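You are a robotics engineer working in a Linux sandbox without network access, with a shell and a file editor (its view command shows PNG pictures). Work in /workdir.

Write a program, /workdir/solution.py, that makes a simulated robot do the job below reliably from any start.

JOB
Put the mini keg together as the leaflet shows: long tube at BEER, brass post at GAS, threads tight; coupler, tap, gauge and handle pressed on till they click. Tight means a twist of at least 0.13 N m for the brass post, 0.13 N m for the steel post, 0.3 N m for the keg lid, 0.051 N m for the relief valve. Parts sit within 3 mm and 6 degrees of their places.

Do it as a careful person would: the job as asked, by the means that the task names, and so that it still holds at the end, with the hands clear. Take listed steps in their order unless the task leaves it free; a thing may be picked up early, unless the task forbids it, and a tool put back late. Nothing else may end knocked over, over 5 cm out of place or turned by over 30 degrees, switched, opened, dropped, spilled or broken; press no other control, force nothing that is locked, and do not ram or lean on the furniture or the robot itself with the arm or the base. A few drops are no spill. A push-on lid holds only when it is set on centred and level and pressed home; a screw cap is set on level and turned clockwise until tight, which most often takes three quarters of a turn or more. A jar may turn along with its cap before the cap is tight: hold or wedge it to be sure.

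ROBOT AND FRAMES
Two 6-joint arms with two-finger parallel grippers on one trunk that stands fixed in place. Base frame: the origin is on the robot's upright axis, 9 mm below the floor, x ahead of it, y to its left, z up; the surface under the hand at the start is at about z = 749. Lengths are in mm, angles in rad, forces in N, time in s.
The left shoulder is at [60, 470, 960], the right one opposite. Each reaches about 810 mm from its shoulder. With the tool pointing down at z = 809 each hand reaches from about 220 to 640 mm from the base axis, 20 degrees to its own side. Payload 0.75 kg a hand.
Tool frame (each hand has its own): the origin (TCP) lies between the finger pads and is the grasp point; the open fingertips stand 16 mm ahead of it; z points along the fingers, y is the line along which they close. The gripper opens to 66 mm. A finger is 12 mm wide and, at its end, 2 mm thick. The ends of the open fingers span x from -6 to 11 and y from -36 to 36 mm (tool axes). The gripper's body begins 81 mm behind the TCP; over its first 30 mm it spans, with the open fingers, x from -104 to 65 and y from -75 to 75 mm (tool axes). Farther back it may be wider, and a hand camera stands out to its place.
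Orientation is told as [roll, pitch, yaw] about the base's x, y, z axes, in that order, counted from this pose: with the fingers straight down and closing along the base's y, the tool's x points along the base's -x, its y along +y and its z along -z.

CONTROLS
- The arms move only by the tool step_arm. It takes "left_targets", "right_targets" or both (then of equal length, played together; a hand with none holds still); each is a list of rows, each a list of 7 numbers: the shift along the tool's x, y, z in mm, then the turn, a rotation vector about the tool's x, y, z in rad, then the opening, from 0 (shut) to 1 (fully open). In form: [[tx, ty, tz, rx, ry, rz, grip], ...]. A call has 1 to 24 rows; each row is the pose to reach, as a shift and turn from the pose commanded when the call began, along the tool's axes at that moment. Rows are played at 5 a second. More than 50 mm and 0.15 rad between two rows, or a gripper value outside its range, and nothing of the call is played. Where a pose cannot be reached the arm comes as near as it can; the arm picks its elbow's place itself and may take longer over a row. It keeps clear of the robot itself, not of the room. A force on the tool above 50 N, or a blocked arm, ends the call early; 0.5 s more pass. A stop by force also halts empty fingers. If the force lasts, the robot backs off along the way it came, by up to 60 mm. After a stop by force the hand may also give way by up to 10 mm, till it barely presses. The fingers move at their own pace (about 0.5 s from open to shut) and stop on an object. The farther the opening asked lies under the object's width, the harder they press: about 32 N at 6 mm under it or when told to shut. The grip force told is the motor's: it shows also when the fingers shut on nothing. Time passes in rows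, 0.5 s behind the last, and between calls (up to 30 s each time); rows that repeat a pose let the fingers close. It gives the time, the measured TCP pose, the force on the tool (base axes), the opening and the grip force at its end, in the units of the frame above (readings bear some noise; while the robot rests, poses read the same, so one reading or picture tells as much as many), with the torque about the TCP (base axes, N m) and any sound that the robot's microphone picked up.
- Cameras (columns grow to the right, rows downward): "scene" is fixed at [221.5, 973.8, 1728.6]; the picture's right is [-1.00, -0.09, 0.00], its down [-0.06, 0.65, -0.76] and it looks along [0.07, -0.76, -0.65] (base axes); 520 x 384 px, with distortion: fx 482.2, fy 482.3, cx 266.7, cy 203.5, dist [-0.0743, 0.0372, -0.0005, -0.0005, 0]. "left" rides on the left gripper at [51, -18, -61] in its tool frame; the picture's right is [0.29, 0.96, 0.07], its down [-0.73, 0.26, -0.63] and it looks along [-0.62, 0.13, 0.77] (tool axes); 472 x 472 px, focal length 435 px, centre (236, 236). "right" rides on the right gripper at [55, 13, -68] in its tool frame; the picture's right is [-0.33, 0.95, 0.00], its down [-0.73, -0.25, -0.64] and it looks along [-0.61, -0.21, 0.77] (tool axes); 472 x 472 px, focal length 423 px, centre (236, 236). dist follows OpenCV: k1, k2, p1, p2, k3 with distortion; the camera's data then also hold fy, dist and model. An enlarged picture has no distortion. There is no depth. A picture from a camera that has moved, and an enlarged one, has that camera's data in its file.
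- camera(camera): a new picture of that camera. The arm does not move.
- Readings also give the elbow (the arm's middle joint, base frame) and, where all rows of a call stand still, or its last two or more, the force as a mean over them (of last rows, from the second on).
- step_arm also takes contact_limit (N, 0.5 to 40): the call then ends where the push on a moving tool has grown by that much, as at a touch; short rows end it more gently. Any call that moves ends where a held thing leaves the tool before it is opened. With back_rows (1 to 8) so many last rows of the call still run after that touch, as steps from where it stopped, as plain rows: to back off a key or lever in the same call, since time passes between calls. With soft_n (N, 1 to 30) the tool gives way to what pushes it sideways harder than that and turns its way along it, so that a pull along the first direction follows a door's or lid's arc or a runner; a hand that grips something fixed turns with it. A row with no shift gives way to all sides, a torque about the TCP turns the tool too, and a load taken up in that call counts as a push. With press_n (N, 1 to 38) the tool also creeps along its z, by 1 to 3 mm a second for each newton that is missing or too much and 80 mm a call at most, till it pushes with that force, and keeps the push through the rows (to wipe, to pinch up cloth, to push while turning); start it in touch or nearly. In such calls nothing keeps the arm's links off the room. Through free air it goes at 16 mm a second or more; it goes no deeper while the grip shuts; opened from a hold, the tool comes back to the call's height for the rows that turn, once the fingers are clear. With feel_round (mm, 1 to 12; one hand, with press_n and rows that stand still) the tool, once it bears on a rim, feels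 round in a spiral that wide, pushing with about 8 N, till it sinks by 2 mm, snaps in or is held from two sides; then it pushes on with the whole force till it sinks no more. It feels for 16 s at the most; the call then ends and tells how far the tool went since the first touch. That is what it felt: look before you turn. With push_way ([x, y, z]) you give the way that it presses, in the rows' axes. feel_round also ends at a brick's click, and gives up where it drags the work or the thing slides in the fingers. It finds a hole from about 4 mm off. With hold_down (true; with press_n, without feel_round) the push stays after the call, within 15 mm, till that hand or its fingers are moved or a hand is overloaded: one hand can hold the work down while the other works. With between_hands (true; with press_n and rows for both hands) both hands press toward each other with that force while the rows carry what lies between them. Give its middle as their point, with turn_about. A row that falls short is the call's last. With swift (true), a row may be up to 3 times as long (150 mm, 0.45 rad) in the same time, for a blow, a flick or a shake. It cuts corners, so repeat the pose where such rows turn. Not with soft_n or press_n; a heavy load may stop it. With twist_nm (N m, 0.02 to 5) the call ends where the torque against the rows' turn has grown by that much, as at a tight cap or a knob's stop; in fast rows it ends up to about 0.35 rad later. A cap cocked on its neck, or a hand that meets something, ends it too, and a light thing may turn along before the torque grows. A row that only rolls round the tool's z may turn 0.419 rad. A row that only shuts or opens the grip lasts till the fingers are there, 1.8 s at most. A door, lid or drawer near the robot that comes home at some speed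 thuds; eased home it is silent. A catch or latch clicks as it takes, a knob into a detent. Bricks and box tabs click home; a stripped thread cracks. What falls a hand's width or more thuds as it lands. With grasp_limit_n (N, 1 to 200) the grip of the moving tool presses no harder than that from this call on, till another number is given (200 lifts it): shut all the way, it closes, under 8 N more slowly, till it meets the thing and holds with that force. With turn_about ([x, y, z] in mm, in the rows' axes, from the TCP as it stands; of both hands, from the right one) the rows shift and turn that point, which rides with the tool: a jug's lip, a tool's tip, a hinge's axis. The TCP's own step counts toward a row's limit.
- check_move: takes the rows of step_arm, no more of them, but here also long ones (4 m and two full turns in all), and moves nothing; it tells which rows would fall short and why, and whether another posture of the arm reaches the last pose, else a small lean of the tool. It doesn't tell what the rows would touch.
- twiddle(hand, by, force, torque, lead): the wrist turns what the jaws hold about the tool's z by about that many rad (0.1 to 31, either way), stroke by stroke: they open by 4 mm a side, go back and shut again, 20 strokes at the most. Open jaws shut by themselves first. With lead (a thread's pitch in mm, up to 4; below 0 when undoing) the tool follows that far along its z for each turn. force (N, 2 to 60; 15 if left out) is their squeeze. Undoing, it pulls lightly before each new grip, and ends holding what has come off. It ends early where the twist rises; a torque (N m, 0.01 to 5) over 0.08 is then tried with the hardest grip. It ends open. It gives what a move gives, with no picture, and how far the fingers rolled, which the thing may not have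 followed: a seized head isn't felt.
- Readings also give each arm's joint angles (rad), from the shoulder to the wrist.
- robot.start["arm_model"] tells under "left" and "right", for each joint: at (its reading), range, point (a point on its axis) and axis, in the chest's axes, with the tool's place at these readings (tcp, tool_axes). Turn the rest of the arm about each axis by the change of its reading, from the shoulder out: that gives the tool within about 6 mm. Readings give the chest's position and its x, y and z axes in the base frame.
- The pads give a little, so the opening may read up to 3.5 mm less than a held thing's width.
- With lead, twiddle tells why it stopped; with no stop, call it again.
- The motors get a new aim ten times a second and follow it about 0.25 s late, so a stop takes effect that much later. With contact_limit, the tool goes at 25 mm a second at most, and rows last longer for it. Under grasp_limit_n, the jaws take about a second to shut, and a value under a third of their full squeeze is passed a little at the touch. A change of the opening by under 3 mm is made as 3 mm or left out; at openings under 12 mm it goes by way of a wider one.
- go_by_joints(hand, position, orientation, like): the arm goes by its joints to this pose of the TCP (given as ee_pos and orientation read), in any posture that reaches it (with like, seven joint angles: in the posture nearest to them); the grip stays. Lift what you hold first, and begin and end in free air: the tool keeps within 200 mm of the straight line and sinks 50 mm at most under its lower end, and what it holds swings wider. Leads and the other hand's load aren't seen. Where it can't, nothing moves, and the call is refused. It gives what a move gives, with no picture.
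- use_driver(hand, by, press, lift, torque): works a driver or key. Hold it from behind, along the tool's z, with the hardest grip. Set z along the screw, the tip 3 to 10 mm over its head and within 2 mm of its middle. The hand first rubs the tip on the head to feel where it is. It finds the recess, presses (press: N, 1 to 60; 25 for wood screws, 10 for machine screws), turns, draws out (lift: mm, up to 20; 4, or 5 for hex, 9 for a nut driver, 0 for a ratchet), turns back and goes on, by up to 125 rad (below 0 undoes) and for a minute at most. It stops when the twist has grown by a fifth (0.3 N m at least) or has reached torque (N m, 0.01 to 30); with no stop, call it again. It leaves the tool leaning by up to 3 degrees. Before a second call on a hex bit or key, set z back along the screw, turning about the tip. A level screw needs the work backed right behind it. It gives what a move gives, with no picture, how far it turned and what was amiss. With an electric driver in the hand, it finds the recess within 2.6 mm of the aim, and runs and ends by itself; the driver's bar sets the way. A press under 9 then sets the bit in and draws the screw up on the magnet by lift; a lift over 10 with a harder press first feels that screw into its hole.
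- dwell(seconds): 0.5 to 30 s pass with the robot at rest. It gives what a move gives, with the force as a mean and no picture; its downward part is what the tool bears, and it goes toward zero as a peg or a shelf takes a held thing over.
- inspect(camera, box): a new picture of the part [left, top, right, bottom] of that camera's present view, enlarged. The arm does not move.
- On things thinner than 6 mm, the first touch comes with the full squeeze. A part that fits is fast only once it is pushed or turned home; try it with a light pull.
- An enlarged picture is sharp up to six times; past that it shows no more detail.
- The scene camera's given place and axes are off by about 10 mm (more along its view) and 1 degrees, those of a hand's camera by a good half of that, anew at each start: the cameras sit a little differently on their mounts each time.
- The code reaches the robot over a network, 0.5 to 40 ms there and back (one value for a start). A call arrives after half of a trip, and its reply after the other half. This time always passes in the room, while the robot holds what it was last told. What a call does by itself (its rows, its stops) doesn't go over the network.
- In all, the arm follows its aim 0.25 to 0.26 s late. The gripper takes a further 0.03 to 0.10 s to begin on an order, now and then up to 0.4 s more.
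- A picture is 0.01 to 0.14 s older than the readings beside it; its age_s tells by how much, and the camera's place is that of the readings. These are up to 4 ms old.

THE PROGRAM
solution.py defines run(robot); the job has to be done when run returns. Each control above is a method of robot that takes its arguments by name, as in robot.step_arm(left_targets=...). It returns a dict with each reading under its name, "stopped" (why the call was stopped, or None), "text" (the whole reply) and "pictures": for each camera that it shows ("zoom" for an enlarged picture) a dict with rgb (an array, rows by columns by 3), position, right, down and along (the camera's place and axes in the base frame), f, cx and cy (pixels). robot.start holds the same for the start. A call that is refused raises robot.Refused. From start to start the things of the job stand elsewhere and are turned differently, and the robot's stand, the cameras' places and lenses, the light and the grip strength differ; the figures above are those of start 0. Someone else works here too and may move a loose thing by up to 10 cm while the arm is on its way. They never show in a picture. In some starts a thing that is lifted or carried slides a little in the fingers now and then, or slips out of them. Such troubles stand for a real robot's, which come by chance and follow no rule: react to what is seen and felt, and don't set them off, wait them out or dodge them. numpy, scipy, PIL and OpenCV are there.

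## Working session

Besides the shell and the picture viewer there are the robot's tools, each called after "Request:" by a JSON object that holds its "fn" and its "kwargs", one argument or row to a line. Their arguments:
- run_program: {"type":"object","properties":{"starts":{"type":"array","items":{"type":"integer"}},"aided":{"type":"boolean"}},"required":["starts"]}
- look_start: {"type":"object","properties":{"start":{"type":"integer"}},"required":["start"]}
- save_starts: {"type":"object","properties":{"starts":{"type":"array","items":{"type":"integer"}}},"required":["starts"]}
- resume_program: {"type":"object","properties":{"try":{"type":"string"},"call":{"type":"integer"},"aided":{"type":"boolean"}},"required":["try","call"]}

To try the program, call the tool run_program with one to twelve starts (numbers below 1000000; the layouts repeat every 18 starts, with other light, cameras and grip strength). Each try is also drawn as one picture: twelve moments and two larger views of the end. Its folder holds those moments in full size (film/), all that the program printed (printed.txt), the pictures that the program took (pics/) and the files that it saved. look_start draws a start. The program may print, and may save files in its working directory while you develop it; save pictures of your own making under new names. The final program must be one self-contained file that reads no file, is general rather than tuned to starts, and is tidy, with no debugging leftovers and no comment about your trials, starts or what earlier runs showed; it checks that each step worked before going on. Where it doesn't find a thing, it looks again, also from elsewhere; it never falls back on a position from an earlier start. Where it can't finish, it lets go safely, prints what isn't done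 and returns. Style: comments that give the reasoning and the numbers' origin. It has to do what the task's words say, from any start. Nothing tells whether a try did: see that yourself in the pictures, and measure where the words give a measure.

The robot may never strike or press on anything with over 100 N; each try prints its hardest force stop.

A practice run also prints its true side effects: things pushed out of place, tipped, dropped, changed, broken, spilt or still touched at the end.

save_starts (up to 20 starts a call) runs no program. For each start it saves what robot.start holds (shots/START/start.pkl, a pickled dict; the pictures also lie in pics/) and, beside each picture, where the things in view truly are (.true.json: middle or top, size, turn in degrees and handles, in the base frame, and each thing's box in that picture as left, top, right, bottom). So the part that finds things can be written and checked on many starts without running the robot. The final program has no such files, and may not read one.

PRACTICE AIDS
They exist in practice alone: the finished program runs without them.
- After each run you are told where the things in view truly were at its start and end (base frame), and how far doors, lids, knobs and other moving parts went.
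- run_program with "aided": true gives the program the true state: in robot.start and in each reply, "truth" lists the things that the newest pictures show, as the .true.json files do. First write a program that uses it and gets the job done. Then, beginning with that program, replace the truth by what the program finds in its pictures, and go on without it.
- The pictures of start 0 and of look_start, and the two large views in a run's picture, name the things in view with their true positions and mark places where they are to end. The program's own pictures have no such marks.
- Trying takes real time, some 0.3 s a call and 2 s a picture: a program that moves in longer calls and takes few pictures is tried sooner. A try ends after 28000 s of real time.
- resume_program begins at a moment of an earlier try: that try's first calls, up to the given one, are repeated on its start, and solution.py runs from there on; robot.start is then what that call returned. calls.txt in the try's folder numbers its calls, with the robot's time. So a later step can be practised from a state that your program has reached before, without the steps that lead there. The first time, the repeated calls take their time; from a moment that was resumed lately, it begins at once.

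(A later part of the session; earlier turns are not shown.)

```bash
cd /workdir && cat src/30_picture* src/35_chain* src/40_room*
```

```text
# ---------------------------------------------------------------------------
# Pictures, and fitting a shape's outline to their edges.
# ---------------------------------------------------------------------------
UNSEEN = 0.25  # the score of an outline point that cannot be seen


class Picture:
    """A hand camera's picture, with the camera's pose as well as it is known."""

    def __init__(self, data, camera):
        self.rgb, self.camera = data["rgb"], camera
        self.f = data["f"]
        self.centre = np.array([data["cx"], data["cy"]]) - 0.5  # counted from the first pixel's middle
        self.size = np.array(self.rgb.shape[1::-1])
        self.free = np.ones(self.rgb.shape[:2], np.uint8)  # 0 where a finger covers the view
        # Colour differences count double: mirror-like parts differ little from the wood in brightness.
        mix = np.float32([[0.33, 0.33, 0.33], [1, -1, 0], [0.5, 0.5, -1]])
        smooth = cv2.GaussianBlur(cv2.transform(self.rgb.astype(np.float32), mix), (0, 0), 1.0)
        self.slopes = [cv2.Sobel(smooth, cv2.CV_32F, *order, scale=0.125) for order in ((1, 0), (0, 1))]
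        self.cache = {}

    @property
    def eye(self):
        return self.camera[:3, 3]

    def project(self, points):
        local = apply(inv(self.camera), points)
        return local[..., :2] / np.maximum(local[..., 2:], 1.0) * self.f + self.centre

    def ray(self, pixels):
        flat = (np.asarray(pixels, float) - self.centre) / self.f
        return flat @ self.camera[:3, :2].T + self.camera[:3, 2]

    def on_level(self, pixels, z):
        ray = self.ray(pixels)
        return self.eye + ray * ((z - self.eye[2]) / np.minimum(ray[..., 2:], -0.02))

    def mm_per_pixel(self, point):
        return max((point - self.eye) @ self.camera[:3, 2], 20.0) / self.f

    def cover(self, corners):
        """Mark what lies behind a convex body as unseen."""
        hull = cv2.convexHull(np.clip(self.project(corners), -2e4, 2e4).astype(np.int32))
        cv2.fillConvexPoly(self.free, hull, 0)
        cv2.polylines(self.free, [hull], True, 0, int(4 + self.f / 120))

    def shows(self, pixels, margin=3):
        inside = ((pixels > margin) & (pixels < self.size - 1 - margin)).all(-1)
        index = np.clip(np.round(pixels), 0, self.size - 1).astype(int)
        return inside & (self.free[index[..., 1], index[..., 0]] > 0)

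    def outline(self, shape, T, others=(), gap_px=5.0):
        """The visible outline of the shape at T: points, pixels, pixel normals, weights."""
        eye = apply(inv(T), self.eye)
        rows = np.vstack([solid.outline(eye, gap_px * self.mm_per_pixel(T[:3, 3])) for solid in shape])
        rows = rows[self.shows(self.project(apply(T, rows[:, :3])))]
        lifted = rows[:, :3] + 0.12 * rows[:, 6:9]  # off the surface, so that it does not hide its own edge
        rows = rows[unhidden(lifted, eye, shape) & unhidden(apply(T, lifted), self.eye, others)]
        points = apply(T, rows[:, :3])
        pixels = self.project(points)
        along = (self.project(apply(T, rows[:, :3] + 0.05 * rows[:, 3:6])) - pixels) / 0.05
        shortened = np.minimum(norm(along) * norm(points - self.eye) / self.f, 1)  # edges seen end-on count less
        return points, pixels, unit(along)[:, ::-1] * [1, -1], rows[:, 9] * shortened

    def nearest_edges(self, pixels, normals, reach):
        """For each pixel, the offset along its normal to the likeliest edge, and that edge's clarity."""
        half = int(2.5 * reach) + 2
        steps = np.arange(-half, half + 1)
        grid = (pixels[:, None] + steps[:, None] * normals[:, None]).astype(np.float32)
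        gx, gy = (cv2.remap(slope, grid, None, cv2.INTER_LINEAR) for slope in self.slopes)
        nx, ny = normals[:, 0, None, None], normals[:, 1, None, None]
        across, along = norm(gx * nx + gy * ny), norm(gx * ny - gy * nx)
        left, mid, right = across[:, :-2], across[:, 1:-1], across[:, 2:]
        strength = np.maximum(mid - 1.5 * along[:, 1:-1], 0) * (mid >= left) * (mid > right) * self.shows(grid[:, 1:-1])
        clarity = strength ** 2 / (strength ** 2 + 2.0 ** 2)  # grain gives slopes of about 1 level a pixel
        best = np.argmax(clarity * strength ** 0.3 * np.exp(-0.5 * (steps[1:-1] / reach) ** 2), 1)
        pick = np.arange(len(pixels)), best
        bend = np.minimum(left[pick] - 2 * mid[pick] + right[pick], -1e-6)
        return steps[1:-1][best] + np.clip(0.5 * (left[pick] - right[pick]) / bend, -0.5, 0.5), clarity[pick]

    def edge_maps(self, cell):
        """Edge clarity for eight directions on a grid of that many pixels; unseen places are indifferent."""
        if cell not in self.cache:
            gx, gy = self.slopes
            xx, xy, yy = ((a * b).sum(2) for a, b in ((gx, gx), (gx, gy), (gy, gy)))
            maps = []
            for angle in np.arange(8) * np.pi / 8:
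                c, s = float(np.cos(angle)), float(np.sin(angle))
                across = np.maximum(c * c * xx + 2 * c * s * xy + s * s * yy, 0)
                strength = np.maximum(np.sqrt(across) - 2 * np.sqrt(np.abs(xx + yy - across)), 0)
                clarity = cv2.dilate(strength ** 2 / (strength ** 2 + 3.0 ** 2), np.ones((cell | 1, cell | 1), np.uint8))
                clarity[self.free == 0] = UNSEEN
                maps.append(self.coarse(clarity, cell))
            self.cache[cell] = np.array(maps)
        return self.cache[cell]

    def coarse(self, image, cell):
        columns, rows = self.size // cell
        return cv2.resize(image[:rows * cell, :columns * cell], (columns, rows), interpolation=cv2.INTER_AREA)

    def pull(self, points, normals):
        """How fast each point's pixel moves along its normal when the point moves."""
        local = apply(inv(self.camera), points)
        rate = np.c_[normals, -(normals * local[:, :2]).sum(1) / local[:, 2]] * (self.f / local[:, 2:])
        return rate @ self.camera[:3, :3].T


class Fit:
    """A fitted pose, the share of its outline that lies on edges, and what the pictures tell of it."""

    def __init__(self, T, score=0.0, count=0, information=np.zeros((6, 6))):
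        self.T, self.score, self.count, self.information = T, score, count, information


def spread(shift, turn, axes=np.eye(3)):
    """Information matrix of a pose known to these deviations along and about the axes."""
    both = np.kron(np.eye(2), axes)
    return both @ np.diag(np.r_[np.ones(3) * shift, np.ones(3) * turn] ** -2.0) @ both.T


def fit_outline(pictures, shape, T, prior, others=(), reaches=(5, 3, 2, 1.3, 1, 1), expected=None):
    """Move the shape till its outline lies on the pictures' edges.

    The search narrows over the rounds (reaches, in pixels). The prior holds the
    pose near the expected one in the directions that the pictures leave open.
    """
    expected = T if expected is None else expected
    result = Fit(T)
    for reach in reaches:
        rates, offsets, weights, total = [], [], [], 0.0
        for picture in pictures:
            points, pixels, normals, weight = picture.outline(shape(picture) if callable(shape) else shape, T, others)
            if len(points):
                offset, clarity = picture.nearest_edges(pixels, normals, reach)
                pull = picture.pull(points, normals)
                rates.append(np.c_[pull, np.cross(points - T[:3, 3], pull)])
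                offsets.append(offset)
                weights.append(weight * clarity)
                total += weight.sum()
        if total < 5:
            return Fit(T)
        rates, offsets, weights = np.vstack(rates), np.concatenate(offsets), np.concatenate(weights)
        step, away = np.zeros(6), difference(T, expected)
        for width in (1.5 * reach, 0.8 * reach, 0.5 * reach):
            w = weights / (1 + ((offsets - rates @ step) / width) ** 2) ** 2
            information = rates.T @ (rates * w[:, None]) / reach ** 2
            step = np.linalg.solve(information + prior, rates.T @ (w * offsets) / reach ** 2 - prior @ away)
        T = nudged(T, step)
        score = weights @ np.exp(-0.5 * (offsets - rates @ step) ** 2) / total
        result = Fit(T, score, total, information)
    return result


def slid_sum(maps, layers, cells, weights, reach, outside):
    """The weighted mean of the maps under the given cells, for every shift up to reach."""
    padded = np.pad(maps, ((0, 0), (2 * reach + 1,) * 2, (2 * reach + 1,) * 2), constant_values=outside)
    windows = np.lib.stride_tricks.sliding_window_view(padded, (2 * reach + 1,) * 2, axis=(1, 2))
    cells = np.clip(cells + reach + 1, 0, np.array(windows.shape[2:0:-1]) - 1)
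    return np.tensordot((weights / weights.sum()).astype(np.float32), windows[layers, cells[:, 1], cells[:, 0]], 1)


def slide(picture, shape, T, reach_mm, others=(), cell=3, keep=1):
    """Slide the outline over the picture. Gives the best scores with their shifts in pixels."""
    _, pixels, normals, weights = picture.outline(shape, T, others, gap_px=2.0 * cell)
    if len(pixels) < 8:
        return []
    reach = int(min(reach_mm / picture.mm_per_pixel(T[:3, 3]) / cell + 1, 45))
    layers = np.round(np.arctan2(normals[:, 1], normals[:, 0]) * 8 / np.pi).astype(int) % 8
    scores = slid_sum(picture.edge_maps(cell), layers, ((pixels + 0.5) // cell).astype(int), weights, reach, UNSEEN)
    rows, columns = np.nonzero(scores == cv2.dilate(scores, np.ones((5, 5), np.uint8)))
    order = np.argsort(-scores[rows, columns])[:keep]
    return [(scores[rows[i], columns[i]], cell * np.array([columns[i] - reach, rows[i] - reach])) for i in order]


def locate(pictures, shape, T, reach_mm, prior, others=()):
    """Fit a shape that may lie up to reach_mm from T. The first picture is the one that is searched."""
    first, best = pictures[0], Fit(T)
    cell = int(np.clip(reach_mm / first.mm_per_pixel(T[:3, 3]) / 10, 3, 6))
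    for _, shift in slide(first, shape(first) if callable(shape) else shape, T, reach_mm, others, cell, keep=2):
        start = shifted(T, first.camera[:3, :2] @ shift * first.mm_per_pixel(T[:3, 3]))
        for reaches in ((4, 3, 2, 1.3, 1, 1), (12, 9, 6, 4, 3, 2, 1.3, 1, 1)):
            best = max(best, fit_outline(pictures, shape, start, prior, others, reaches, T), key=lambda fit: fit.score)
    return best
# ---------------------------------------------------------------------------
# An arm's geometry. Lengths and ranges are those of robot.start["arm_model"];
# the ranges are narrowed a little, and the elbow is kept from stretching straight.
# ---------------------------------------------------------------------------
UPPER_ARM, CRANK, FOREARM, HAND = 305.85, 0.19595, 300.0, 199.7
LOWEST = np.array([-3.0, -1.7, 0.45, -3.0, -1.78, -3.0])
HIGHEST = np.array([3.0, 1.19, 2.9, 3.0, 2.15, 3.0])
STRAIGHT_WRIST = 0.3  # with less bend than this, small turns of the tool swing the forearm round
WIDEST = 66.0


def spins(axis, angles):
    """Rotation matrices about one axis, for an array of angles."""
    cross = np.cross(np.eye(3), axis)
    angles = np.asarray(angles)[..., None, None]
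    return np.eye(3) + np.sin(angles) * cross + (1 - np.cos(angles)) * (cross @ cross)


class Chain:
    """Joint readings to tool pose and back.

    The errors are what the readings don't know of: six joint offsets, the tilt (2)
    and shift (3) of the shoulder, and the three links' lengths.
    """

    def __init__(self, shoulder, errors=np.zeros(14)):
        self.offsets = errors[:6]
        self.base = pose(rot([errors[6], errors[7], 0]), shoulder + errors[8:11])
        self.upper, self.fore, self.hand = np.array([UPPER_ARM, FOREARM, HAND]) + errors[11:14]

    def links(self, joints):
        """Elbow, wrist and tool pose, for one posture or an array of them."""
        q = (joints + self.offsets).T
        waist = self.base[:3, :3] @ spins(EZ, q[0])
        elbow = self.base[:3, 3] + (waist @ spins(EY, q[1] + CRANK))[..., 2] * self.upper
        forearm = waist @ spins(EY, q[1] + q[2])
        wrist = elbow + forearm[..., 2] * self.fore
        T = np.zeros(wrist.shape[:-1] + (4, 4)) + np.eye(4)
        T[..., :3, :3] = forearm @ spins(EZ, q[3]) @ spins(EY, q[4]) @ spins(EZ, q[5])
        T[..., :3, 3] = wrist + T[..., :3, 2] * self.hand
        return elbow, wrist, T

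    def tool(self, joints):
        return self.links(joints)[2]

    def solutions(self, T):
        """The two elbow-up postures for each tool pose (the wrist can bend either way), in range or not."""
        T = inv(self.base) @ T
        x, y, z = np.moveaxis(T[..., :3, 3] - T[..., :3, 2] * self.hand, -1, 0)
        cosine = (x * x + y * y + z * z - self.upper ** 2 - self.fore ** 2) / (2 * self.upper * self.fore)
        bend = np.arccos(np.clip(cosine, -1, 1))
        lean = np.arctan2(np.hypot(x, y), z) - np.arctan2(self.fore * np.sin(bend), self.upper + self.fore * np.cos(bend))
        M = spins(EY, -lean - bend) @ spins(EZ, -np.arctan2(y, x)) @ T[..., :3, :3]
        M = np.moveaxis(M, (-2, -1), (0, 1))
        both = [[np.arctan2(y, x), lean - CRANK, bend + CRANK, np.arctan2(s * M[1, 2], s * M[0, 2]),
                 s * np.arctan2(np.hypot(M[0, 2], M[1, 2]), M[2, 2]), np.arctan2(s * M[2, 1], -s * M[2, 0])] for s in (1, -1)]
        return wrap(np.moveaxis(both, (0, 1), (-2, -1)) - self.offsets)

    def postures(self, T):
        """The postures for the tool poses that are in range and keep the wrist bent."""
        joints = self.solutions(T).reshape(-1, 6)
        return joints[(leeway(joints) > 0) & (np.abs(joints[:, 4]) > STRAIGHT_WRIST)]

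    def nearest(self, T, near):
        """The posture for T with the wrist bent the same way as in another."""
        return self.solutions(T)[int(near[4] < 0)]

    def line(self, start, T, step=12.0):
        """The postures along the straight way from a posture to the pose T."""
        first = self.tool(start)
        way = difference(T, first)
        count = int(max(norm(way[:3]) / step, norm(way[3:]) / 0.08)) + 1
        path = [start]
        for share in np.arange(1, count + 1) / count:
            path.append(self.nearest(nudged(first, way * share), path[-1]))
        return np.array(path[1:])


def leeway(joints):
    return np.minimum(joints - LOWEST, HIGHEST - joints).min(-1)


def fingers(opening):
    """The corners of the two fingers' front 41 mm, from their outlines in the hand cameras."""
    corners = np.array([(-1.8, 0, 16), (8.3, 0, 16), (8.3, 1.6, 16), (-1.8, 1.6, 16),
                        (-15.9, 3.84, -25), (15, 3.84, -25), (16.5, 19.5, -25), (-13.9, 19.5, -25)])
    return [(corners + EY * opening / 2) * [1, side, 1] for side in (1, -1)]


def gripper_balls():
    """Balls (x, y, z, radius in the tool frame) that cover the shut gripper, and how they move as it opens."""
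    balls = []
    for side, finger in zip((0.5, -0.5), fingers(0)):
        ends = [np.vstack([end, (end[[0, 2]] + end[[1, 3]]) / 2]) for end in (finger[:4], finger[4:])]
        for share in (0, 0.15, 0.35, 0.6, 0.9, 1.3, 1.75):
            balls += [(*point, 0, side) for point in ends[0] + share * (ends[1] - ends[0])]
    balls += [(x, y, -96, 17, 0) for x in (-16, 16) for y in (-61, -31, 0, 31, 61)]  # the fingers' rail
    balls += [(55, y, z, 15, 0) for y in (-12, 12) for z in (-75, -95)]  # the camera
    balls += [(x, 0, -115, 30, 0) for x in (-45, -85)]  # the bracket opposite it
    balls = np.array(balls + [(0, 0, z, 40, 0) for z in (-130, -165, -200)])
    return balls[:, :4], np.outer(balls[:, 4], [0, 1, 0, 0])


GRIPPER, GRIPPER_SPREAD = gripper_balls()
# ---------------------------------------------------------------------------
# What stands on the table, and how far an arm is from it.
# ---------------------------------------------------------------------------
class Trouble(Exception):
    """A step did not work."""


class Thing:
    """A part or an obstacle. While a hand holds it, in_hand is its pose in that tool's frame."""

    def __init__(self, name, shape, T):
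        self.name, self.shape, self.T = name, shape, T
        self.in_hand = None
        self.extent = max(solid.extent for solid in shape)

    @property
    def place(self):
        return self.T[:3, 3]

    @property
    def middle(self):
        """The middle of a part's axis, in its own frame."""
        return EZ * max(solid.surface(3.0)[0][:, 2].max() for solid in self.shape) / 2

    def distance(self, points):
        local = apply(inv(self.T), points)
        return np.min([solid.distance(local) for solid in self.shape], axis=0)

    def balls(self):
        """Points on the rims, in the part's frame, as balls without radius."""
        around = spins(EZ, np.arange(8) * np.pi / 4)[..., 0]
        rims = [apply(solid.frame, around * r + EZ * z) for solid in self.shape for r, z in zip(solid.r, solid.z)]
        points = np.vstack(rims + [apply(solid.frame, np.outer(np.arange(solid.z.min(), solid.z.max(), 15), EZ))
                                   for solid in self.shape])
        points = points[np.unique(np.round(points / 4), axis=0, return_index=True)[1]]
        return np.c_[points, np.zeros(len(points))]


class Room:
    def __init__(self):
        self.table = 760.0  # the highest that the task allows, till the calibration has measured it
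        self.scale = 1.07  # the middle of the kits' sizes, likewise
        self.things = [Thing("stand", [box(400, 1600, 140)], at(-20, 0, 700))]  # the robot's own, as check_move shows it
        self.arms = []
        self.keg = None
        self.fitted = []  # the parts that are on the keg

    def move_keg(self, T):
        for thing in self.fitted:
            thing.T = T @ inv(self.keg.T) @ thing.T
        self.keg.T = T

    def clearance(self, balls, ignore=(), enough=60.0):
        """For each set of balls, the smallest distance to the table and to what is not in a hand."""
        gaps = np.minimum(balls[..., 2] - balls[..., 3] - self.table, enough) if "table" not in ignore else (
            np.full(balls.shape[:-1], enough))
        for thing in self.things:
            if thing.in_hand is None and thing not in ignore:
                near = norm(balls[..., :3] - thing.place) - balls[..., 3] < thing.extent + enough
                if near.any():
                    gaps[near] = np.minimum(gaps[near], thing.distance(balls[near][:, :3]) - balls[near][:, 3])
        return gaps.min(-1)

    def solids(self, ignore=()):
        """The parts' solids in the base frame, which may hide what a camera looks for."""
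        return [solid.placed(thing.T) for thing in self.things if thing not in ignore
                for solid in thing.shape if isinstance(solid, Solid)]


def carried(balls, T):
    """The balls at each of the poses T."""
    points = balls[..., :3] @ np.swapaxes(T[..., :3, :3], -1, -2) + T[..., None, :3, 3]
    return np.concatenate([points, np.broadcast_to(balls[..., 3:], points.shape[:-1] + (1,))], -1)
```

```bash
cd /workdir && cat src/45_arm* src/50_calibration* src/55_recognise*
```

```text
# ---------------------------------------------------------------------------
# Driving one arm.
# ---------------------------------------------------------------------------
def camera_pose(data):
    u, _, v = np.linalg.svd(np.array([data["right"], data["down"], data["along"]], float).T)
    return pose(u @ v, data["position"])


class Arm:
    """One arm with its gripper and camera.

    The robot reads and commands poses of an ideal arm (self.ideal); the calibrated
    chain (self.chain) tells where the tool truly is. Joint readings link the two.
    """

    def __init__(self, robot, side, room):
        self.robot, self.side, self.room = robot, side, room
        self.sign = 1 if side == "left" else -1
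        self.signs = np.array([-self.sign, 1, 1, -self.sign, 1, -self.sign])  # the left arm counts its rolls the other way
        self.shoulder = np.array([60.0, 470.0 * self.sign, 960.0])
        self.ideal = self.chain = Chain(self.shoulder)
        self.held = None
        self.drag = np.array([2.5, 8, 6, 3, 3, 3]) * 1e-3  # half the friction bands, measured in free moves
        self.way = np.zeros(6)  # the direction in which each joint was last driven
        self.lead = np.zeros(6)
        self.read(robot.start)
        self.command = self.joints - self.lag(self.joints, self.way)
        self.opening = self.width
        self.lens = robot.camera(camera=side)["pictures"][side]
        self.mount = inv(self.tool) @ camera_pose(self.lens)
        room.arms.append(self)

    def read(self, reply):
        side = self.side
        T = pose(Rotation.from_euler("xyz", reply[side + "_orientation"]).as_matrix() @ DOWN, reply[side + "_ee_pos"])
        coarse = np.delete(reply[side + "_joint angles"], 2) * self.signs  # the pose is read more finely than these
        self.joints = self.ideal.nearest(T, coarse) if abs(coarse[4]) > 0.05 else coarse
        self.force, self.torque = np.array(reply[side + "_contact_force"]), np.array(reply[side + "_torque"])
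        self.width, self.reply = reply[side + "_grip_width"], reply
        if self.held:
            self.held.T = self.tool @ self.held.in_hand

    @property
    def tool(self):
        return self.chain.tool(self.joints)

    def lag(self, joints, way):
        """Reading less command, for joints that were driven that way. The shoulder's grows with the reach."""
        reach = norm((self.ideal.links(joints)[1] - self.shoulder)[:2])
        sag = np.array([0, 0.005 + 4e-5 * reach, 0.007, 0, 0.001, 0])
        return sag - way * (self.drag + [0, 2.4e-5 * reach, 0, 0, 0, 0])

    def step(self, poses, **options):
        """One call of step_arm through poses of the ideal arm."""
        back = inv(self.ideal.tool(self.command))
        rows = [[*(back @ T)[:3, 3], *rotvec(back @ T), min(self.opening / WIDEST, 1.0)] for T in poses]
        self.read(self.robot.step_arm(**{self.side + "_targets": np.array(rows).tolist()}, **options))
        return self.reply

    def follow(self, path, rest=0, **options):
        """Drive through the postures, leading each joint by its friction. Gives why it stopped early, or None."""
        commands, last = [self.command], self.joints
        for joints in path:
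            moving = np.abs(joints - last) > 5e-4
            self.way = np.where(moving, np.sign(joints - last), self.way)
            last = np.where(moving, joints, last)
            goal = np.where(last != self.joints, last - self.lag(last, self.way), self.command)
            # A row may span 50 mm and 0.15 rad; the joints are also kept slow.
            size = difference(self.ideal.tool(goal), self.ideal.tool(commands[-1]))
            count = int(max(norm(size[:3]) / 46, norm(size[3:]) / 0.14, np.abs(goal - commands[-1]).max() / 0.2)) + 1
            commands += list(np.linspace(commands[-1], goal, count + 1)[1:])
        commands = commands[1:] + commands[-1:] * rest
        start = self.joints
        for first in range(0, len(commands), 24):
            batch = np.array(commands[first:first + 24])
            stopped = self.step(self.ideal.tool(batch), **options)["stopped"]
            self.command = batch[-1]
            if stopped or np.abs(self.joints - self.command).max() > 0.15:
                self.forget_command()
                return stopped or "the arm did not follow"
        # Rows count from the robot's last command, which is never told: keep its estimate in step.
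        self.command = self.command + 0.5 * (last != start) * (self.joints - last)
        return None

    def forget_command(self):
        """After a stop the robot commands the pose that it measures."""
        self.way, self.command = np.zeros(6), self.joints

    def drive(self, path, rest=0):
        stopped = self.follow(path, rest)
        if stopped:
            raise Trouble(f"the {self.side} arm was stopped: {stopped}")

    def line(self, T, step=12.0, rest=0):
        self.drive(self.chain.line(self.joints, T, step), rest)

    def hop(self, command):
        """Go to a near command by the joints. That ends within 0.3 mm of the same place each time; rows scatter by 1 mm."""
        T = self.ideal.tool(command)
        try:
            self.read(self.robot.go_by_joints(
                hand=self.side, position=T[:3, 3].tolist(), like=np.insert(command * self.signs, 2, 0).tolist(),
                orientation=Rotation.from_matrix(T[:3, :3] @ DOWN).as_euler("xyz").tolist()))
        except self.robot.Refused as refusal:
            raise Trouble(f"the {self.side} arm was refused a move: {refusal}") from None
        self.command = command
        if self.reply["stopped"]:
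            self.forget_command()
            raise Trouble(f"the {self.side} arm was stopped: {self.reply['stopped']}")

    def aim(self, T, point, onward, tolerance, tries=5):
        """Come to the pose T so that a point of the tool is exact, ready to glide on in the direction onward.

        Every joint takes a run-up from the side it will come from, so its friction
        lags it alike each time, and the miss of one try corrects the next.
        """
        goal = self.chain.nearest(T, self.joints)
        behind = self.chain.nearest(shifted(T, -3 * onward), goal)
        self.way = np.where(goal >= behind, 1, -1)
        self.lead = self.lag(goal, self.way)
        run_up = behind - self.way * 0.007 + self.lead - self.lag(goal, -self.way)
        for attempt in range(tries):
            self.hop(run_up - self.lead)
            self.hop(goal - self.lead)
            miss = apply(self.tool, point) - apply(T, point)
            log("   aim", miss)
            if norm(miss - 0.6 * (miss @ onward) * onward) < tolerance:
                break
            self.lead = self.lead + (self.joints - goal) * (0.6 if attempt else 1.0)

    def glide(self, T):
        """Go on to a near pose with the lead that the last aim found."""
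        self.hop(self.chain.nearest(T, self.joints) - self.lead)

    def roll(self, angle, step, **options):
        """Turn the last joint alone. Gives why it stopped early, or None."""
        count = int(abs(angle) / step) + 1
        commands = np.linspace(self.command, self.command + np.eye(6)[5] * angle, count + 1)[np.r_[1:count + 1, count]]
        for first in range(0, len(commands), 24):
            batch = commands[first:first + 24]
            if self.step(self.ideal.tool(batch), **options)["stopped"]:
                self.forget_command()
                break
            self.command = batch[-1]
        return self.reply["stopped"]

    def grip(self, opening, **options):
        self.opening = opening
        return self.step([self.ideal.tool(self.command)] * 2, **options)

    def balls(self, joints, opening=None, load=None):
        """Balls that cover gripper, load and arm in the postures."""
        elbow, wrist, T = self.chain.links(np.atleast_2d(joints))
        local = GRIPPER + GRIPPER_SPREAD * np.reshape(max(self.width, self.opening) if opening is None else opening, (-1, 1, 1))
        if load is not None:
            local = np.vstack([local[0], load])
        links = np.stack([elbow + (end - elbow) * share for end in (wrist, self.shoulder) for share in np.arange(0, 1, 0.17)], 1)
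        return np.concatenate([carried(local, T), np.concatenate([links, np.full(links.shape[:2] + (1,), 40)], -1)], 1)

    def clearance(self, joints, ignore=(), opening=None, load=None, enough=60.0):
        """For each posture, how far the arm is from the room and from the other arm."""
        balls = self.balls(joints, opening, load)
        gaps = self.room.clearance(balls, ignore, enough)
        for other in self.room.arms:
            if other is not self and other not in ignore:
                theirs = other.balls(other.joints)[0]
                near = balls[:, :, 1] * other.sign > (theirs[:, 1] * other.sign).min() - 80 - enough
                apart = np.full(near.shape, enough)
                apart[near] = (cdist(balls[near][:, :3], theirs[:, :3]) - theirs[:, 3]).min(1) - balls[near][:, 3]
                gaps = np.minimum(gaps, apart.min(1))
        return gaps

    def sweep(self, start, end):
        """Postures evenly spaced in the joints, a row apart."""
        tools = self.chain.tool(np.linspace(start, end, 9))
        shift = norm(np.diff(tools[:, :3, 3], axis=0)).max() * 8
        turn = np.linalg.norm(np.diff(tools[:, :3, :3], axis=0), axis=(1, 2)).max() * 8 / np.sqrt(2)
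        return np.linspace(start, end, int(max(shift / 40, turn / 0.13, np.abs(end - start).max() / 0.18)) + 2)[1:]

    def route(self, goal, margin=35.0):
        """A free way to a posture: straight in the joints if it can be, else by way of postures higher up."""
        load = carried(self.held.balls(), self.held.in_hand) if self.held else None
        ends = np.array([self.joints, goal])
        end_places, end_gaps = self.chain.tool(ends)[:, :3, 3], self.clearance(ends, load=load)

        def free(start, end):
            path = self.sweep(start, end)
            path = np.linspace(start, end, 2 * len(path) + 1)
            # Near an end that is itself close to something, the margin grows with the distance from that end.
            away = norm(self.chain.tool(path)[:, None, :3, 3] - end_places)
            return np.all(self.clearance(path, load=load) >= np.minimum((end_gaps - 2 + 0.2 * away).min(1), margin))

        if free(*ends):
            return self.sweep(*ends)
        chance = np.random.default_rng(0)
        for attempt in range(300):
            vias = ends + chance.normal(0, 0.004 * attempt ** 0.8, (2, 6)) * [1, 1, 1, 2, 2, 2]
            vias[:, 1] -= chance.uniform(0.5, 1) * min(0.1 + 0.03 * attempt, 0.8)  # leaning back lifts the hand
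            legs = list(zip([ends[0], *vias], [*vias, goal]))
            if leeway(vias).min() > 0 and np.abs(vias[:, 4]).min() > STRAIGHT_WRIST and all(free(*legs[i]) for i in (1, 0, 2)):
                return np.vstack([self.sweep(*leg) for leg in legs])
        raise Trouble(f"the {self.side} arm has no free way")

    def travel(self, goal, rest=2):
        """Go to a posture. Rows can't tell the two rolls apart where the wrist is straight, so that stretch is hopped."""
        path = self.route(goal)
        bends = np.abs(np.r_[self.joints[4], path[:, 4]])
        straight = np.minimum(bends[:-1], bends[1:]) < STRAIGHT_WRIST - 0.05
        for stretch in np.split(np.arange(len(path)), np.flatnonzero(np.diff(straight)) + 1):
            last = stretch[-1] == len(path) - 1
            if straight[stretch[0]]:
                for index in stretch[::-8][::-1]:
                    self.way = np.sign(path[index] - self.joints)
                    self.hop(path[index] - self.lag(path[index], self.way))
                stretch = stretch[-1:] if last else []
            if len(stretch):
                self.drive(path[stretch], rest * last)

    def look(self, point=None, span=0.0):
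        """A picture, enlarged so as to show span mm round the point."""
        camera = self.tool @ self.mount
        full = self.lens["rgb"].shape[0]
        corner, size = np.zeros(2), full
        if point is not None:
            local = apply(inv(camera), point)
            depth = max(local[2], 20.0)
            size = int(np.clip(span * self.lens["f"] / depth, full / 6, full))
            middle = local[:2] / depth * self.lens["f"] + [self.lens["cx"], self.lens["cy"]]
            corner = np.clip(middle - size / 2, 0, full - size)
        corner = corner.astype(int)
        reply = self.robot.inspect(camera=self.side, box=np.r_[corner, corner + size].tolist())
        picture = Picture(reply["pictures"]["zoom"], camera)
        cover_fingers(picture, self.room.arms)
        return picture


def cover_fingers(picture, arms, holder=None):
    """Mark the fingers as unseen. Of the holder's, only one that stands in front of what it holds."""
    picture.free[:], picture.cache = 1, {}
    for arm in arms:
        for side, finger in zip((1, -1), fingers(arm.width)):
            corners = apply(arm.tool, np.vstack([finger[:4], finger[:4] + 1.4 * (finger[4:] - finger[:4])]))
            behind = arm is holder and side * apply(inv(arm.tool), picture.eye)[1] < arm.width / 2
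            if not behind and apply(inv(picture.camera), corners)[:, 2].min() > 1:
                picture.cover(corners)
# ---------------------------------------------------------------------------
# Calibration. The readings are off by millimetres and degrees, the fits need a
# few tenths of a millimetre. The errors are steady within a start, so each arm
# learns them by looking at its own fingers and then at the keg from many postures.
# ---------------------------------------------------------------------------
# How far off each unknown may be: the chain's errors, then the camera's mount.
ARM_DOUBT = np.r_[[0.02] * 3, [0.05] * 3, [0.007] * 2, [3.0] * 3, [1.0] * 3, [4.0] * 3, [0.007] * 3]
KEG_DOUBT = np.array([50, 50, 20, 0.3, 0.06])  # x, y, z, heading, scale


def whitening(fit, shift, turn):
    """Weights for a fit's six residuals, with a floor for what its pictures cannot tell."""
    doubt = np.linalg.inv(fit.information + spread(50, 0.5)) + np.linalg.inv(spread(shift, turn))
    return np.linalg.cholesky(np.linalg.inv(doubt)).T


def aimed(arm, eye, point, roll):
    """The tool pose that puts the camera at eye, looking at the point."""
    return pose(swing(-EZ, unit(point - eye)) @ rz(roll) @ DOWN, eye) @ inv(arm.mount)


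def direction(azimuth, elevation):
    return np.array([np.cos(azimuth) * np.cos(elevation), np.sin(azimuth) * np.cos(elevation), np.sin(elevation)])


class Calibration:
    def __init__(self, room):
        self.room = room
        self.mounts = {arm: arm.mount for arm in room.arms}
        self.finger_fits = {}
        self.sightings = {arm: [] for arm in room.arms}
        self.values = np.zeros(2 * len(ARM_DOUBT) + len(KEG_DOUBT))
        self.first_guess = None

    def see_fingers(self, arm):
        """Find the camera's place on the gripper. Gives the fit's score."""
        shapes = {}
        for opening in (20, 40):
            arm.grip(opening)
            for span in (55, 200):
                picture = arm.look(apply(arm.tool, (3, 0, 5)), span)
                picture.camera, picture.free[:] = self.mounts[arm], 1
                shapes[picture] = [Block(corners) for corners in fingers(arm.width)]
        to_camera = lever(self.mounts[arm][:3, 3])
        fit = locate(list(shapes)[::-1], shapes.get, np.eye(4), 14, to_camera.T @ spread(4, 0.007) @ to_camera)
        self.finger_fits[arm] = fit
        arm.mount = inv(fit.T) @ self.mounts[arm]
        return fit.score

    def views(self, arm, keg, count):
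        """Postures that see the keg and differ as much as can be, in a short order."""
        draws = np.random.default_rng(1).uniform([230, 0, 0.45, 0], [420, 2 * np.pi, 1.5, 2 * np.pi], (1500, 4))
        found = arm.chain.postures(np.array([aimed(arm, keg.place + far * direction(azimuth, elevation), keg.place - 40 * EZ, roll)
                                             for far, azimuth, elevation, roll in draws]))
        found = found[(leeway(found) > 0.12) & (np.abs(found[:, 4]) > 0.5)][:400]
        found = found[arm.clearance(found) > 40]
        weighted = found * [3, 3, 3, 1, 1.5, 0.6]  # by how far each joint ranges in the work
        chosen = [np.argmin(norm(found - arm.joints))]
        while len(chosen) < count:
            chosen.append(np.argmax(cdist(weighted, weighted[chosen]).min(1)))
        for i in range(1, count):
            chosen[i:] = sorted(chosen[i:], key=lambda k, last=found[chosen[i - 1]]: norm(found[k] - last))
        return found[chosen]

    def see_keg(self, arm, keg):
        """Add one sighting from where the arm stands."""
        doubt = 40 / (1 + len(self.sightings[arm])) + 5
        picture = arm.look(keg.place - 40 * EZ, 240 * self.room.scale + doubt)
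        fit = locate([picture], keg.shape, keg.T, 2 * doubt, spread(doubt, doubt / 400))
        log("keg", arm.side, fit.score, difference(fit.T, keg.T), arm.joints)
        if fit.score > 0.45 and fit.count > 120:
            seen = np.r_[fit.T[:3, 3] - picture.eye] / self.room.scale
            self.sightings[arm].append((arm.joints, pose(picture.camera[:3, :3]), pose(fit.T[:3, :3], seen),
                                        whitening(fit, 0.2, 0.001)))
            self.solve(keg)

    def unpack(self, values):
        *place, yaw, scale = self.first_guess + values[-len(KEG_DOUBT):] * KEG_DOUBT
        arms = {}
        for arm, errors in zip(self.room.arms, values[:-len(KEG_DOUBT)].reshape(2, -1) * ARM_DOUBT):
            arms[arm] = Chain(arm.shoulder, errors[:14]), nudged(self.mounts[arm], errors[14:])
        return arms, pose(rz(yaw), place), scale

    def residuals(self, values):
        arms, keg, scale = self.unpack(values)
        rows = [values]
        for arm, (chain, mount) in arms.items():
            fit = self.finger_fits[arm]
            rows.append(whitening(fit, 0.2, 0.002) @ difference(self.mounts[arm] @ inv(mount), fit.T))
            if self.sightings[arm]:
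                joints, cameras, seen, weights = map(np.array, zip(*self.sightings[arm]))
                expected = cameras @ np.linalg.inv(chain.tool(joints) @ mount) @ keg
                expected[:, :3, 3] /= scale  # a larger keg looks like a nearer one
                rows.append(np.einsum("nij,nj->ni", weights, difference(expected, seen)).ravel())
        return np.concatenate(rows)

    def solve(self, keg):
        room = self.room
        if self.first_guess is None:
            self.first_guess = np.r_[keg.place, heading(keg.T[:3, 0]), room.scale]
        self.values = least_squares(self.residuals, self.values, loss="soft_l1", f_scale=2, ftol=1e-4).x
        arms, keg.T, room.scale = self.unpack(self.values)
        keg.shape = placed(SHAPES["keg"], np.eye(4), room.scale)
        room.table = keg.place[2] - KEG_HEIGHT * room.scale
        for arm, (chain, mount) in arms.items():
            arm.chain, arm.mount = chain, mount
# ---------------------------------------------------------------------------
# Telling how a part lies.
# ---------------------------------------------------------------------------
def rest_poses(thing):
    """The part's resting poses on the level z = 0, with the middle of its axis over the origin."""
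    skin = np.vstack([solid.surface(1.0)[0] for solid in thing.shape])
    poses = []
    for tilt, spin in np.radians(RESTS[thing.name]):
        R = ry(tilt) @ rz(spin)
        poses.append(pose(R, [-R[0, 2] * skin[:, 2].max() / 2, 0, -(skin @ R[2]).min()]))
    return poses


def search_pose(pictures, thing, foot, reach, others):
    """The best fit of the part in any resting pose near the point foot."""
    first, starts = pictures[0], []
    for rest in rest_poses(thing):
        plain = abs(rest[2, 2]) > 0.99 and thing.name not in POINTED
        for yaw in np.arange(0, np.pi / 3 if plain else 2 * np.pi, 0.14):
            T = pose(rz(yaw), foot) @ rest
            for score, shift in slide(first, thing.shape, T, reach, others, cell=6):
                middle = apply(T, thing.middle)
                starts.append((score, shifted(T, first.on_level(first.project(middle) + shift, middle[2]) - middle)))
    starts.sort(key=lambda start: -start[0])
    prior = spread([5, 5, 0.5], [0.015, 0.015, 0.2])
    fits = [fit_outline(pictures, thing.shape, T, prior, others, (9, 6, 4, 3, 2, 1.3, 1, 1)) for _, T in starts[:6]]
    return max(fits, key=lambda fit: fit.score, default=Fit(thing.T))
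```

```bash
cd /workdir && cat src/60_grasps* src/65_handling*
```

```text
# ---------------------------------------------------------------------------
# Choosing grasps. A lying part has to be stood up on its way, so the grasp must
# suit both the place where it lies and the place where it goes.
# ---------------------------------------------------------------------------
PINCH = np.array([3.0, 0.0, 11.0])  # the middle of the pads, 5 mm behind their ends
BACK_OFF = 40.0  # the hand comes and goes along its fingers from this far
LIFT = 45.0  # clears the rack, which is up to 33 mm high
SPINS = np.arange(24) * np.pi / 12


def turns_about_z(angles):
    T = np.zeros((len(angles), 4, 4)) + np.eye(4)
    T[:, :3, :3] = spins(EZ, angles)
    return T


def opening_for(width):
    return np.minimum(width + 14, WIDEST)


class Grasps:
    """All grasps of a part: tool poses in its frame, the widths, and their families.

    Grasps of a round part that differ only by a spin about its axis are one family.
    """

    def __init__(self, thing, scale):
        skin = np.vstack([solid.surface(1.2)[0] for solid in thing.shape])
        poses, self.widths, self.tilts, self.families = [], [], [], []
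        choices = itertools.product(PINCHES[thing.name], np.radians(np.arange(0, 121, 10)), (0, np.pi))
        for family, ((height, width), tilt, flip) in enumerate(choices):
            near = skin[np.abs(skin[:, 2] - height * scale) < 45]
            for number, spin in enumerate(SPINS):
                R = rz(spin) @ ry(-tilt) @ DOWN @ rz(flip)
                T = pose(R, EZ * height * scale - R @ PINCH)
                # What the closing fingers, taken 1 mm wider, meet first must be the pinch, not a flange or a barb.
                x, y, z = apply(inv(T), near).T
                behind = 16 - z
                between = (behind > -1) & (x > -2.8 - 0.344 * behind) & (x < 9.3 + 0.2 * behind)
                if abs(2 * np.max((np.abs(y) - 0.05 * behind)[between], initial=0) + 0.3 - width * scale) < 1.2:
                    poses.append(T)
                    self.widths.append(width * scale)
                    self.tilts.append(tilt)
                    self.families.append(family * len(SPINS) + number * (thing.name in POINTED))
        self.poses, self.widths, self.tilts, self.families = map(np.array, (poses, self.widths, self.tilts, self.families))
        self.costs = self.tilts * (3.0 if thing.name in ("seal", "lid") else 0.05)  # flat parts are taken from straight above

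    def best_of_family(self, costs):
        best = np.full(self.families.max() + 1, np.inf)
        np.minimum.at(best, self.families, costs)
        return best[self.families]


def reach_costs(arm, tools, openings, rise, ignore, back=BACK_OFF):
    """How awkward each tool pose is (infinite where it can't be worked in), and the posture for it.

    The hand must also be free to back off from there and to rise.
    """
    stations = np.stack([tools, tools @ at(0, 0, -back), at(0, 0, rise) @ tools, at(0, 0, rise / 3) @ tools], 1)
    joints = np.swapaxes(arm.chain.solutions(stations), 1, 2)
    room_left, bend = leeway(joints).min(2), np.abs(joints[..., 4]).min(2)
    costs = (0.05 / (np.abs(room_left) + 0.05) + 0.2 / np.maximum(bend - 0.2, 0.01)
             + 0.2 / np.maximum(joints[:, :, 0, 2] - 0.3, 0.01) + 0.02 * norm(joints[:, :, 0] - arm.joints))
    costs[(room_left < 0) | (bend < STRAIGHT_WRIST + 0.05) | (np.ptp(joints, axis=2).max(2) > 1.2)] = np.inf
    rows, branch = np.arange(len(tools)), costs.argmin(1)
    costs, joints, openings = costs[rows, branch], joints[rows, branch], np.broadcast_to(openings, len(tools))
    for station in range(stations.shape[1]):
        left = np.flatnonzero(np.isfinite(costs))
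        if len(left):
            balls = arm.balls(joints[left, station], openings[left])
            balls[..., 3] += np.where(balls[..., 3] > 0, 6, 0)  # the fingers may come nearer than the body
            gaps = arm.room.clearance(balls, ignore, 15.0)
            costs[left] += np.where(gaps > 1.2, 1.0 / np.maximum(gaps, 1), np.inf)
    return costs, joints[:, 0]


def free_spots(room, thing, count):
    """Places on the table with room round them, spread over where the arms work best."""
    spots = np.array(list(itertools.product(np.arange(270, 570, 30), np.arange(-540, 541, 30), [room.table])))
    balls = np.c_[spots + 5 * EZ, np.zeros(len(spots))][:, None]
    gaps = room.clearance(balls, [thing, "table"], 110.0)
    spots, gaps = spots[gaps > 55], gaps[gaps > 55]
    merits, chosen = gaps - 0.1 * np.abs(spots[:, 1]), []
    while len(chosen) < count and np.isfinite(merits).any():
        chosen.append(spots[merits.argmax()])
        merits[norm(spots - chosen[-1]) < 130] = -np.inf
    return chosen


def stopovers(room, thing):
    """Poses in which a part can be put down to be taken anew, each with its extra cost."""
    upright = thing.T[2, 2] > 0.9
    yaws = turns_about_z(SPINS[::2])
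    standing = yaws if thing.name in POINTED else yaws[:1]
    lying = min(rest_poses(thing), key=lambda rest: norm((rest - thing.T)[2, :3] * [thing.name in POINTED, thing.name in POINTED, 1]))
    found = []
    for spot in free_spots(room, thing, 5):
        if not upright:
            found += [(at(*spot) @ yaw @ lying, 1.0) for yaw in yaws]
        if thing.name not in TOPPLY:
            found += [(at(*spot) @ yaw, 0.5) for yaw in standing]
    if thing.name not in TOPPLY + ("seal", "lid", "short tube"):
        # Beside the neck a level hand has room, as its body hangs over the keg's edge.
        found += [(room.keg.T @ at(0, side * 60 * room.scale, 0) @ yaw, 1.0) for side in (1, -1) for yaw in standing
                  if side * yaw[1, 1] < 0.6 or thing.name != "tap"]
    return found


class Move:
    """One arm's way with a part: the grasp, the pose to bring it to, and the postures at both ends."""

    def __init__(self, room, thing, goals, rise, shunned=()):
        """Plan the first move of the cheapest way to one of the goals, which are poses with extra costs."""
        grasps = Grasps(thing, room.scale)

        def reach(T, height):
            both = [reach_costs(arm, T @ grasps.poses, opening_for(grasps.widths), height, [thing]) for arm in room.arms]
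            costs, postures = map(np.array, zip(*both))
            return costs + grasps.costs, postures, np.array([grasps.best_of_family(row + grasps.costs) for row in costs])

        here, there, _ = reach(thing.T, LIFT)
        for arm, family in shunned:
            here[room.arms.index(arm), grasps.families == family] += 3
        ends = [reach(T, rise) for T, _ in goals]
        onward = [cost for _, cost in goals]
        if min(cost + (here + end[2]).min() for end, cost in zip(ends, onward)) > 6:
            stops = stopovers(room, thing)
            ends += [reach(T, LIFT) for T, _ in stops]
            onward += [np.inf] * len(stops)
            for _ in range(2):  # up to two stopovers
                best = np.min([cost + end[2] for end, cost in zip(ends, onward)], axis=0)
                onward[len(goals):] = [cost + (end[2] + best).min() for end, (_, cost) in zip(ends[len(goals):], stops)]
            places = goals + stops
        else:
            places = goals
        totals = np.array([cost + here + end[2] for end, cost in zip(ends, onward)])
        end, side, first = np.unravel_index(totals.argmin(), totals.shape)
        self.cost = totals.min()
        if not np.isfinite(self.cost):
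            raise Trouble(f"no grasp brings the {thing.name} to its place")
        last = np.where(grasps.families == grasps.families[first], ends[end][0][side], np.inf).argmin()
        self.arm, self.final, self.family = room.arms[side], end < len(goals), grasps.families[first]
        self.grasp, self.width = grasps.poses[first], grasps.widths[first]
        self.target = places[end][0] @ grasps.poses[last] @ inv(self.grasp)
        self.postures = there[side, first], ends[end][1][side, last]
        log("plan", thing.name, self.arm.side, self.cost, self.final, "tilt", grasps.tilts[first], self.width, self.target[:3, 3])
# ---------------------------------------------------------------------------
# Looking, picking up and putting in place.
# ---------------------------------------------------------------------------
def park(arm):
    """Fold the arm back over its own side of the table, where the other never comes."""
    home = np.array([-0.15 * arm.sign, -0.55, 2.0, 0, 1.3, 0])
    if norm((arm.joints - home)[:3]) > 0.1:
        arm.travel(home, rest=0)


def other_arm(arm):
    return next(other for other in arm.room.arms if other is not arm)


def viewpoint(arm, point, elevation, ignore, beside=None):
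    """A posture from which the camera sees the point, best at right angles to another line of sight."""
    room, other = arm.room, other_arm(arm)
    choices = np.array(list(itertools.product((170, 250, 350, 480), SPINS, np.minimum(elevation + np.array([0, 0.25, -0.2]), 1.5))))
    rays = direction(choices[:, 1], choices[:, 2]).T
    sight = point + rays[:, None] * np.linspace(25, choices[:, 0], 25).T[..., None]
    sight = np.concatenate([sight, np.zeros(sight.shape[:2] + (1,))], -1)
    theirs = other.balls(other.joints)[0]
    gaps = np.minimum(room.clearance(sight, [*ignore, "table"], 25.0),
                      (cdist(sight[:, 1:].reshape(-1, 4)[:, :3], theirs[:, :3]) - theirs[:, 3]).reshape(len(sight), -1).min(1))
    costs = (25 - gaps) / 8 + choices[:, 0] / 300 + 2 * np.abs(choices[:, 2] - elevation)
    if beside is not None:
        costs += 4 * (rays @ unit(beside)) ** 2
    rolls = turns_about_z(SPINS[::2]) @ inv(arm.mount)
    tools = np.array([aimed(arm, eye, point, 0) @ arm.mount for eye in sight[:, -1, :3]])[:, None] @ rolls
    joints = arm.chain.solutions(tools)
    costs = costs[:, None, None] + 0.25 * norm(joints - arm.joints)
    usable = (leeway(joints) > 0.08) & (np.abs(joints[..., 4]) > 0.4)
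    joints = joints[usable][np.argsort(costs[usable])]
    for first in range(0, len(joints), 100):
        clear = np.flatnonzero(arm.clearance(joints[first:first + 100], opening=WIDEST) > 40)
        if len(clear):
            return joints[first + clear[0]]
    raise Trouble(f"the {arm.side} camera has no view of the work")


def watch(arm, point, elevation, ignore, beside=None):
    arm.opening = WIDEST
    arm.travel(viewpoint(arm, point, elevation, ignore, beside))


def approach(arm, tool, joints):
    """Come to the back-off pose of a grasp."""
    arm.travel(arm.chain.nearest(tool @ at(0, 0, -BACK_OFF), joints))


def close_in(arm, tool, tolerance):
    """Go in along the fingers, making sure of the aim before they pass the part."""
    arm.aim(tool @ at(0, 0, -18), PINCH, tool[:3, 2], tolerance)
    arm.glide(tool)
    log("   in", difference(arm.tool, tool))


def take(arm, thing, width):
    arm.grip(width - 4 if thing.name == "seal" else 0, grasp_limit_n=200)
    log("take", thing.name, arm.width, width, arm.reply[arm.side + "_grasp_force"])
    if not -5 < arm.width - width < 3.5:
        raise Trouble(f"the fingers missed the {thing.name}")
    thing.in_hand, arm.held = inv(arm.tool) @ thing.T, thing
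    thing.in_hand[1, 3] -= apply(thing.in_hand, EZ * apply(inv(thing.in_hand), PINCH)[2])[1]  # the fingers centre it


def let_go(arm):
    thing, arm.held = arm.held, None
    if thing:
        thing.in_hand = None
    width = arm.width
    for play in (-2, 2.5):  # ease off, then let it settle between the fingers: a quick release flicks a light part
        arm.grip(max(width + play, 0))
    arm.grip(opening_for(width - 2))


def sight_fit(arm, keg, point):
    """Measure with both cameras where the held part is against the keg, near that point."""
    room, thing = arm.room, arm.held
    span = 60 + 2 * thing.shape[0].r.max()
    wide, near = [[each.look(point, size) for each in room.arms] for size in (220, span)]
    hiding = room.solids([keg])
    fit = locate(wide[::1 if room.arms[1] is arm else -1], keg.shape, keg.T, 6, spread([2, 2, 0.1], [1e-4, 1e-4, 0.03]), hiding)
    log("  keg", fit.score, difference(fit.T, keg.T))
    room.move_keg(fit.T)
    for pair in zip(wide, near):
        # What is left of a camera's error shifts keg and part alike, so the keg tells it.
        own = fit_outline(pair, keg.shape, keg.T, spread(0.5, 0.002), hiding, (5, 3, 2, 1.3, 1))
        for picture in pair:
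            picture.camera = keg.T @ inv(own.T) @ picture.camera
            cover_fingers(picture, room.arms, arm)
    pivot = lever(apply(arm.tool, PINCH) - thing.place)
    prior = pivot.T @ spread([2, 0.7, 2], [0.03, 0.06, 0.03], arm.tool[:3, :3]) @ pivot
    fit = locate(near[::1 if room.arms[1] is arm else -1], thing.shape, thing.T, 8, prior, room.solids([thing]))
    log("  part", fit.score, fit.count, difference(fit.T, thing.T), "in keg", apply(inv(keg.T), fit.T[:3, 3]) / room.scale)
    thing.T, thing.in_hand = fit.T, inv(arm.tool) @ fit.T
    return fit
```

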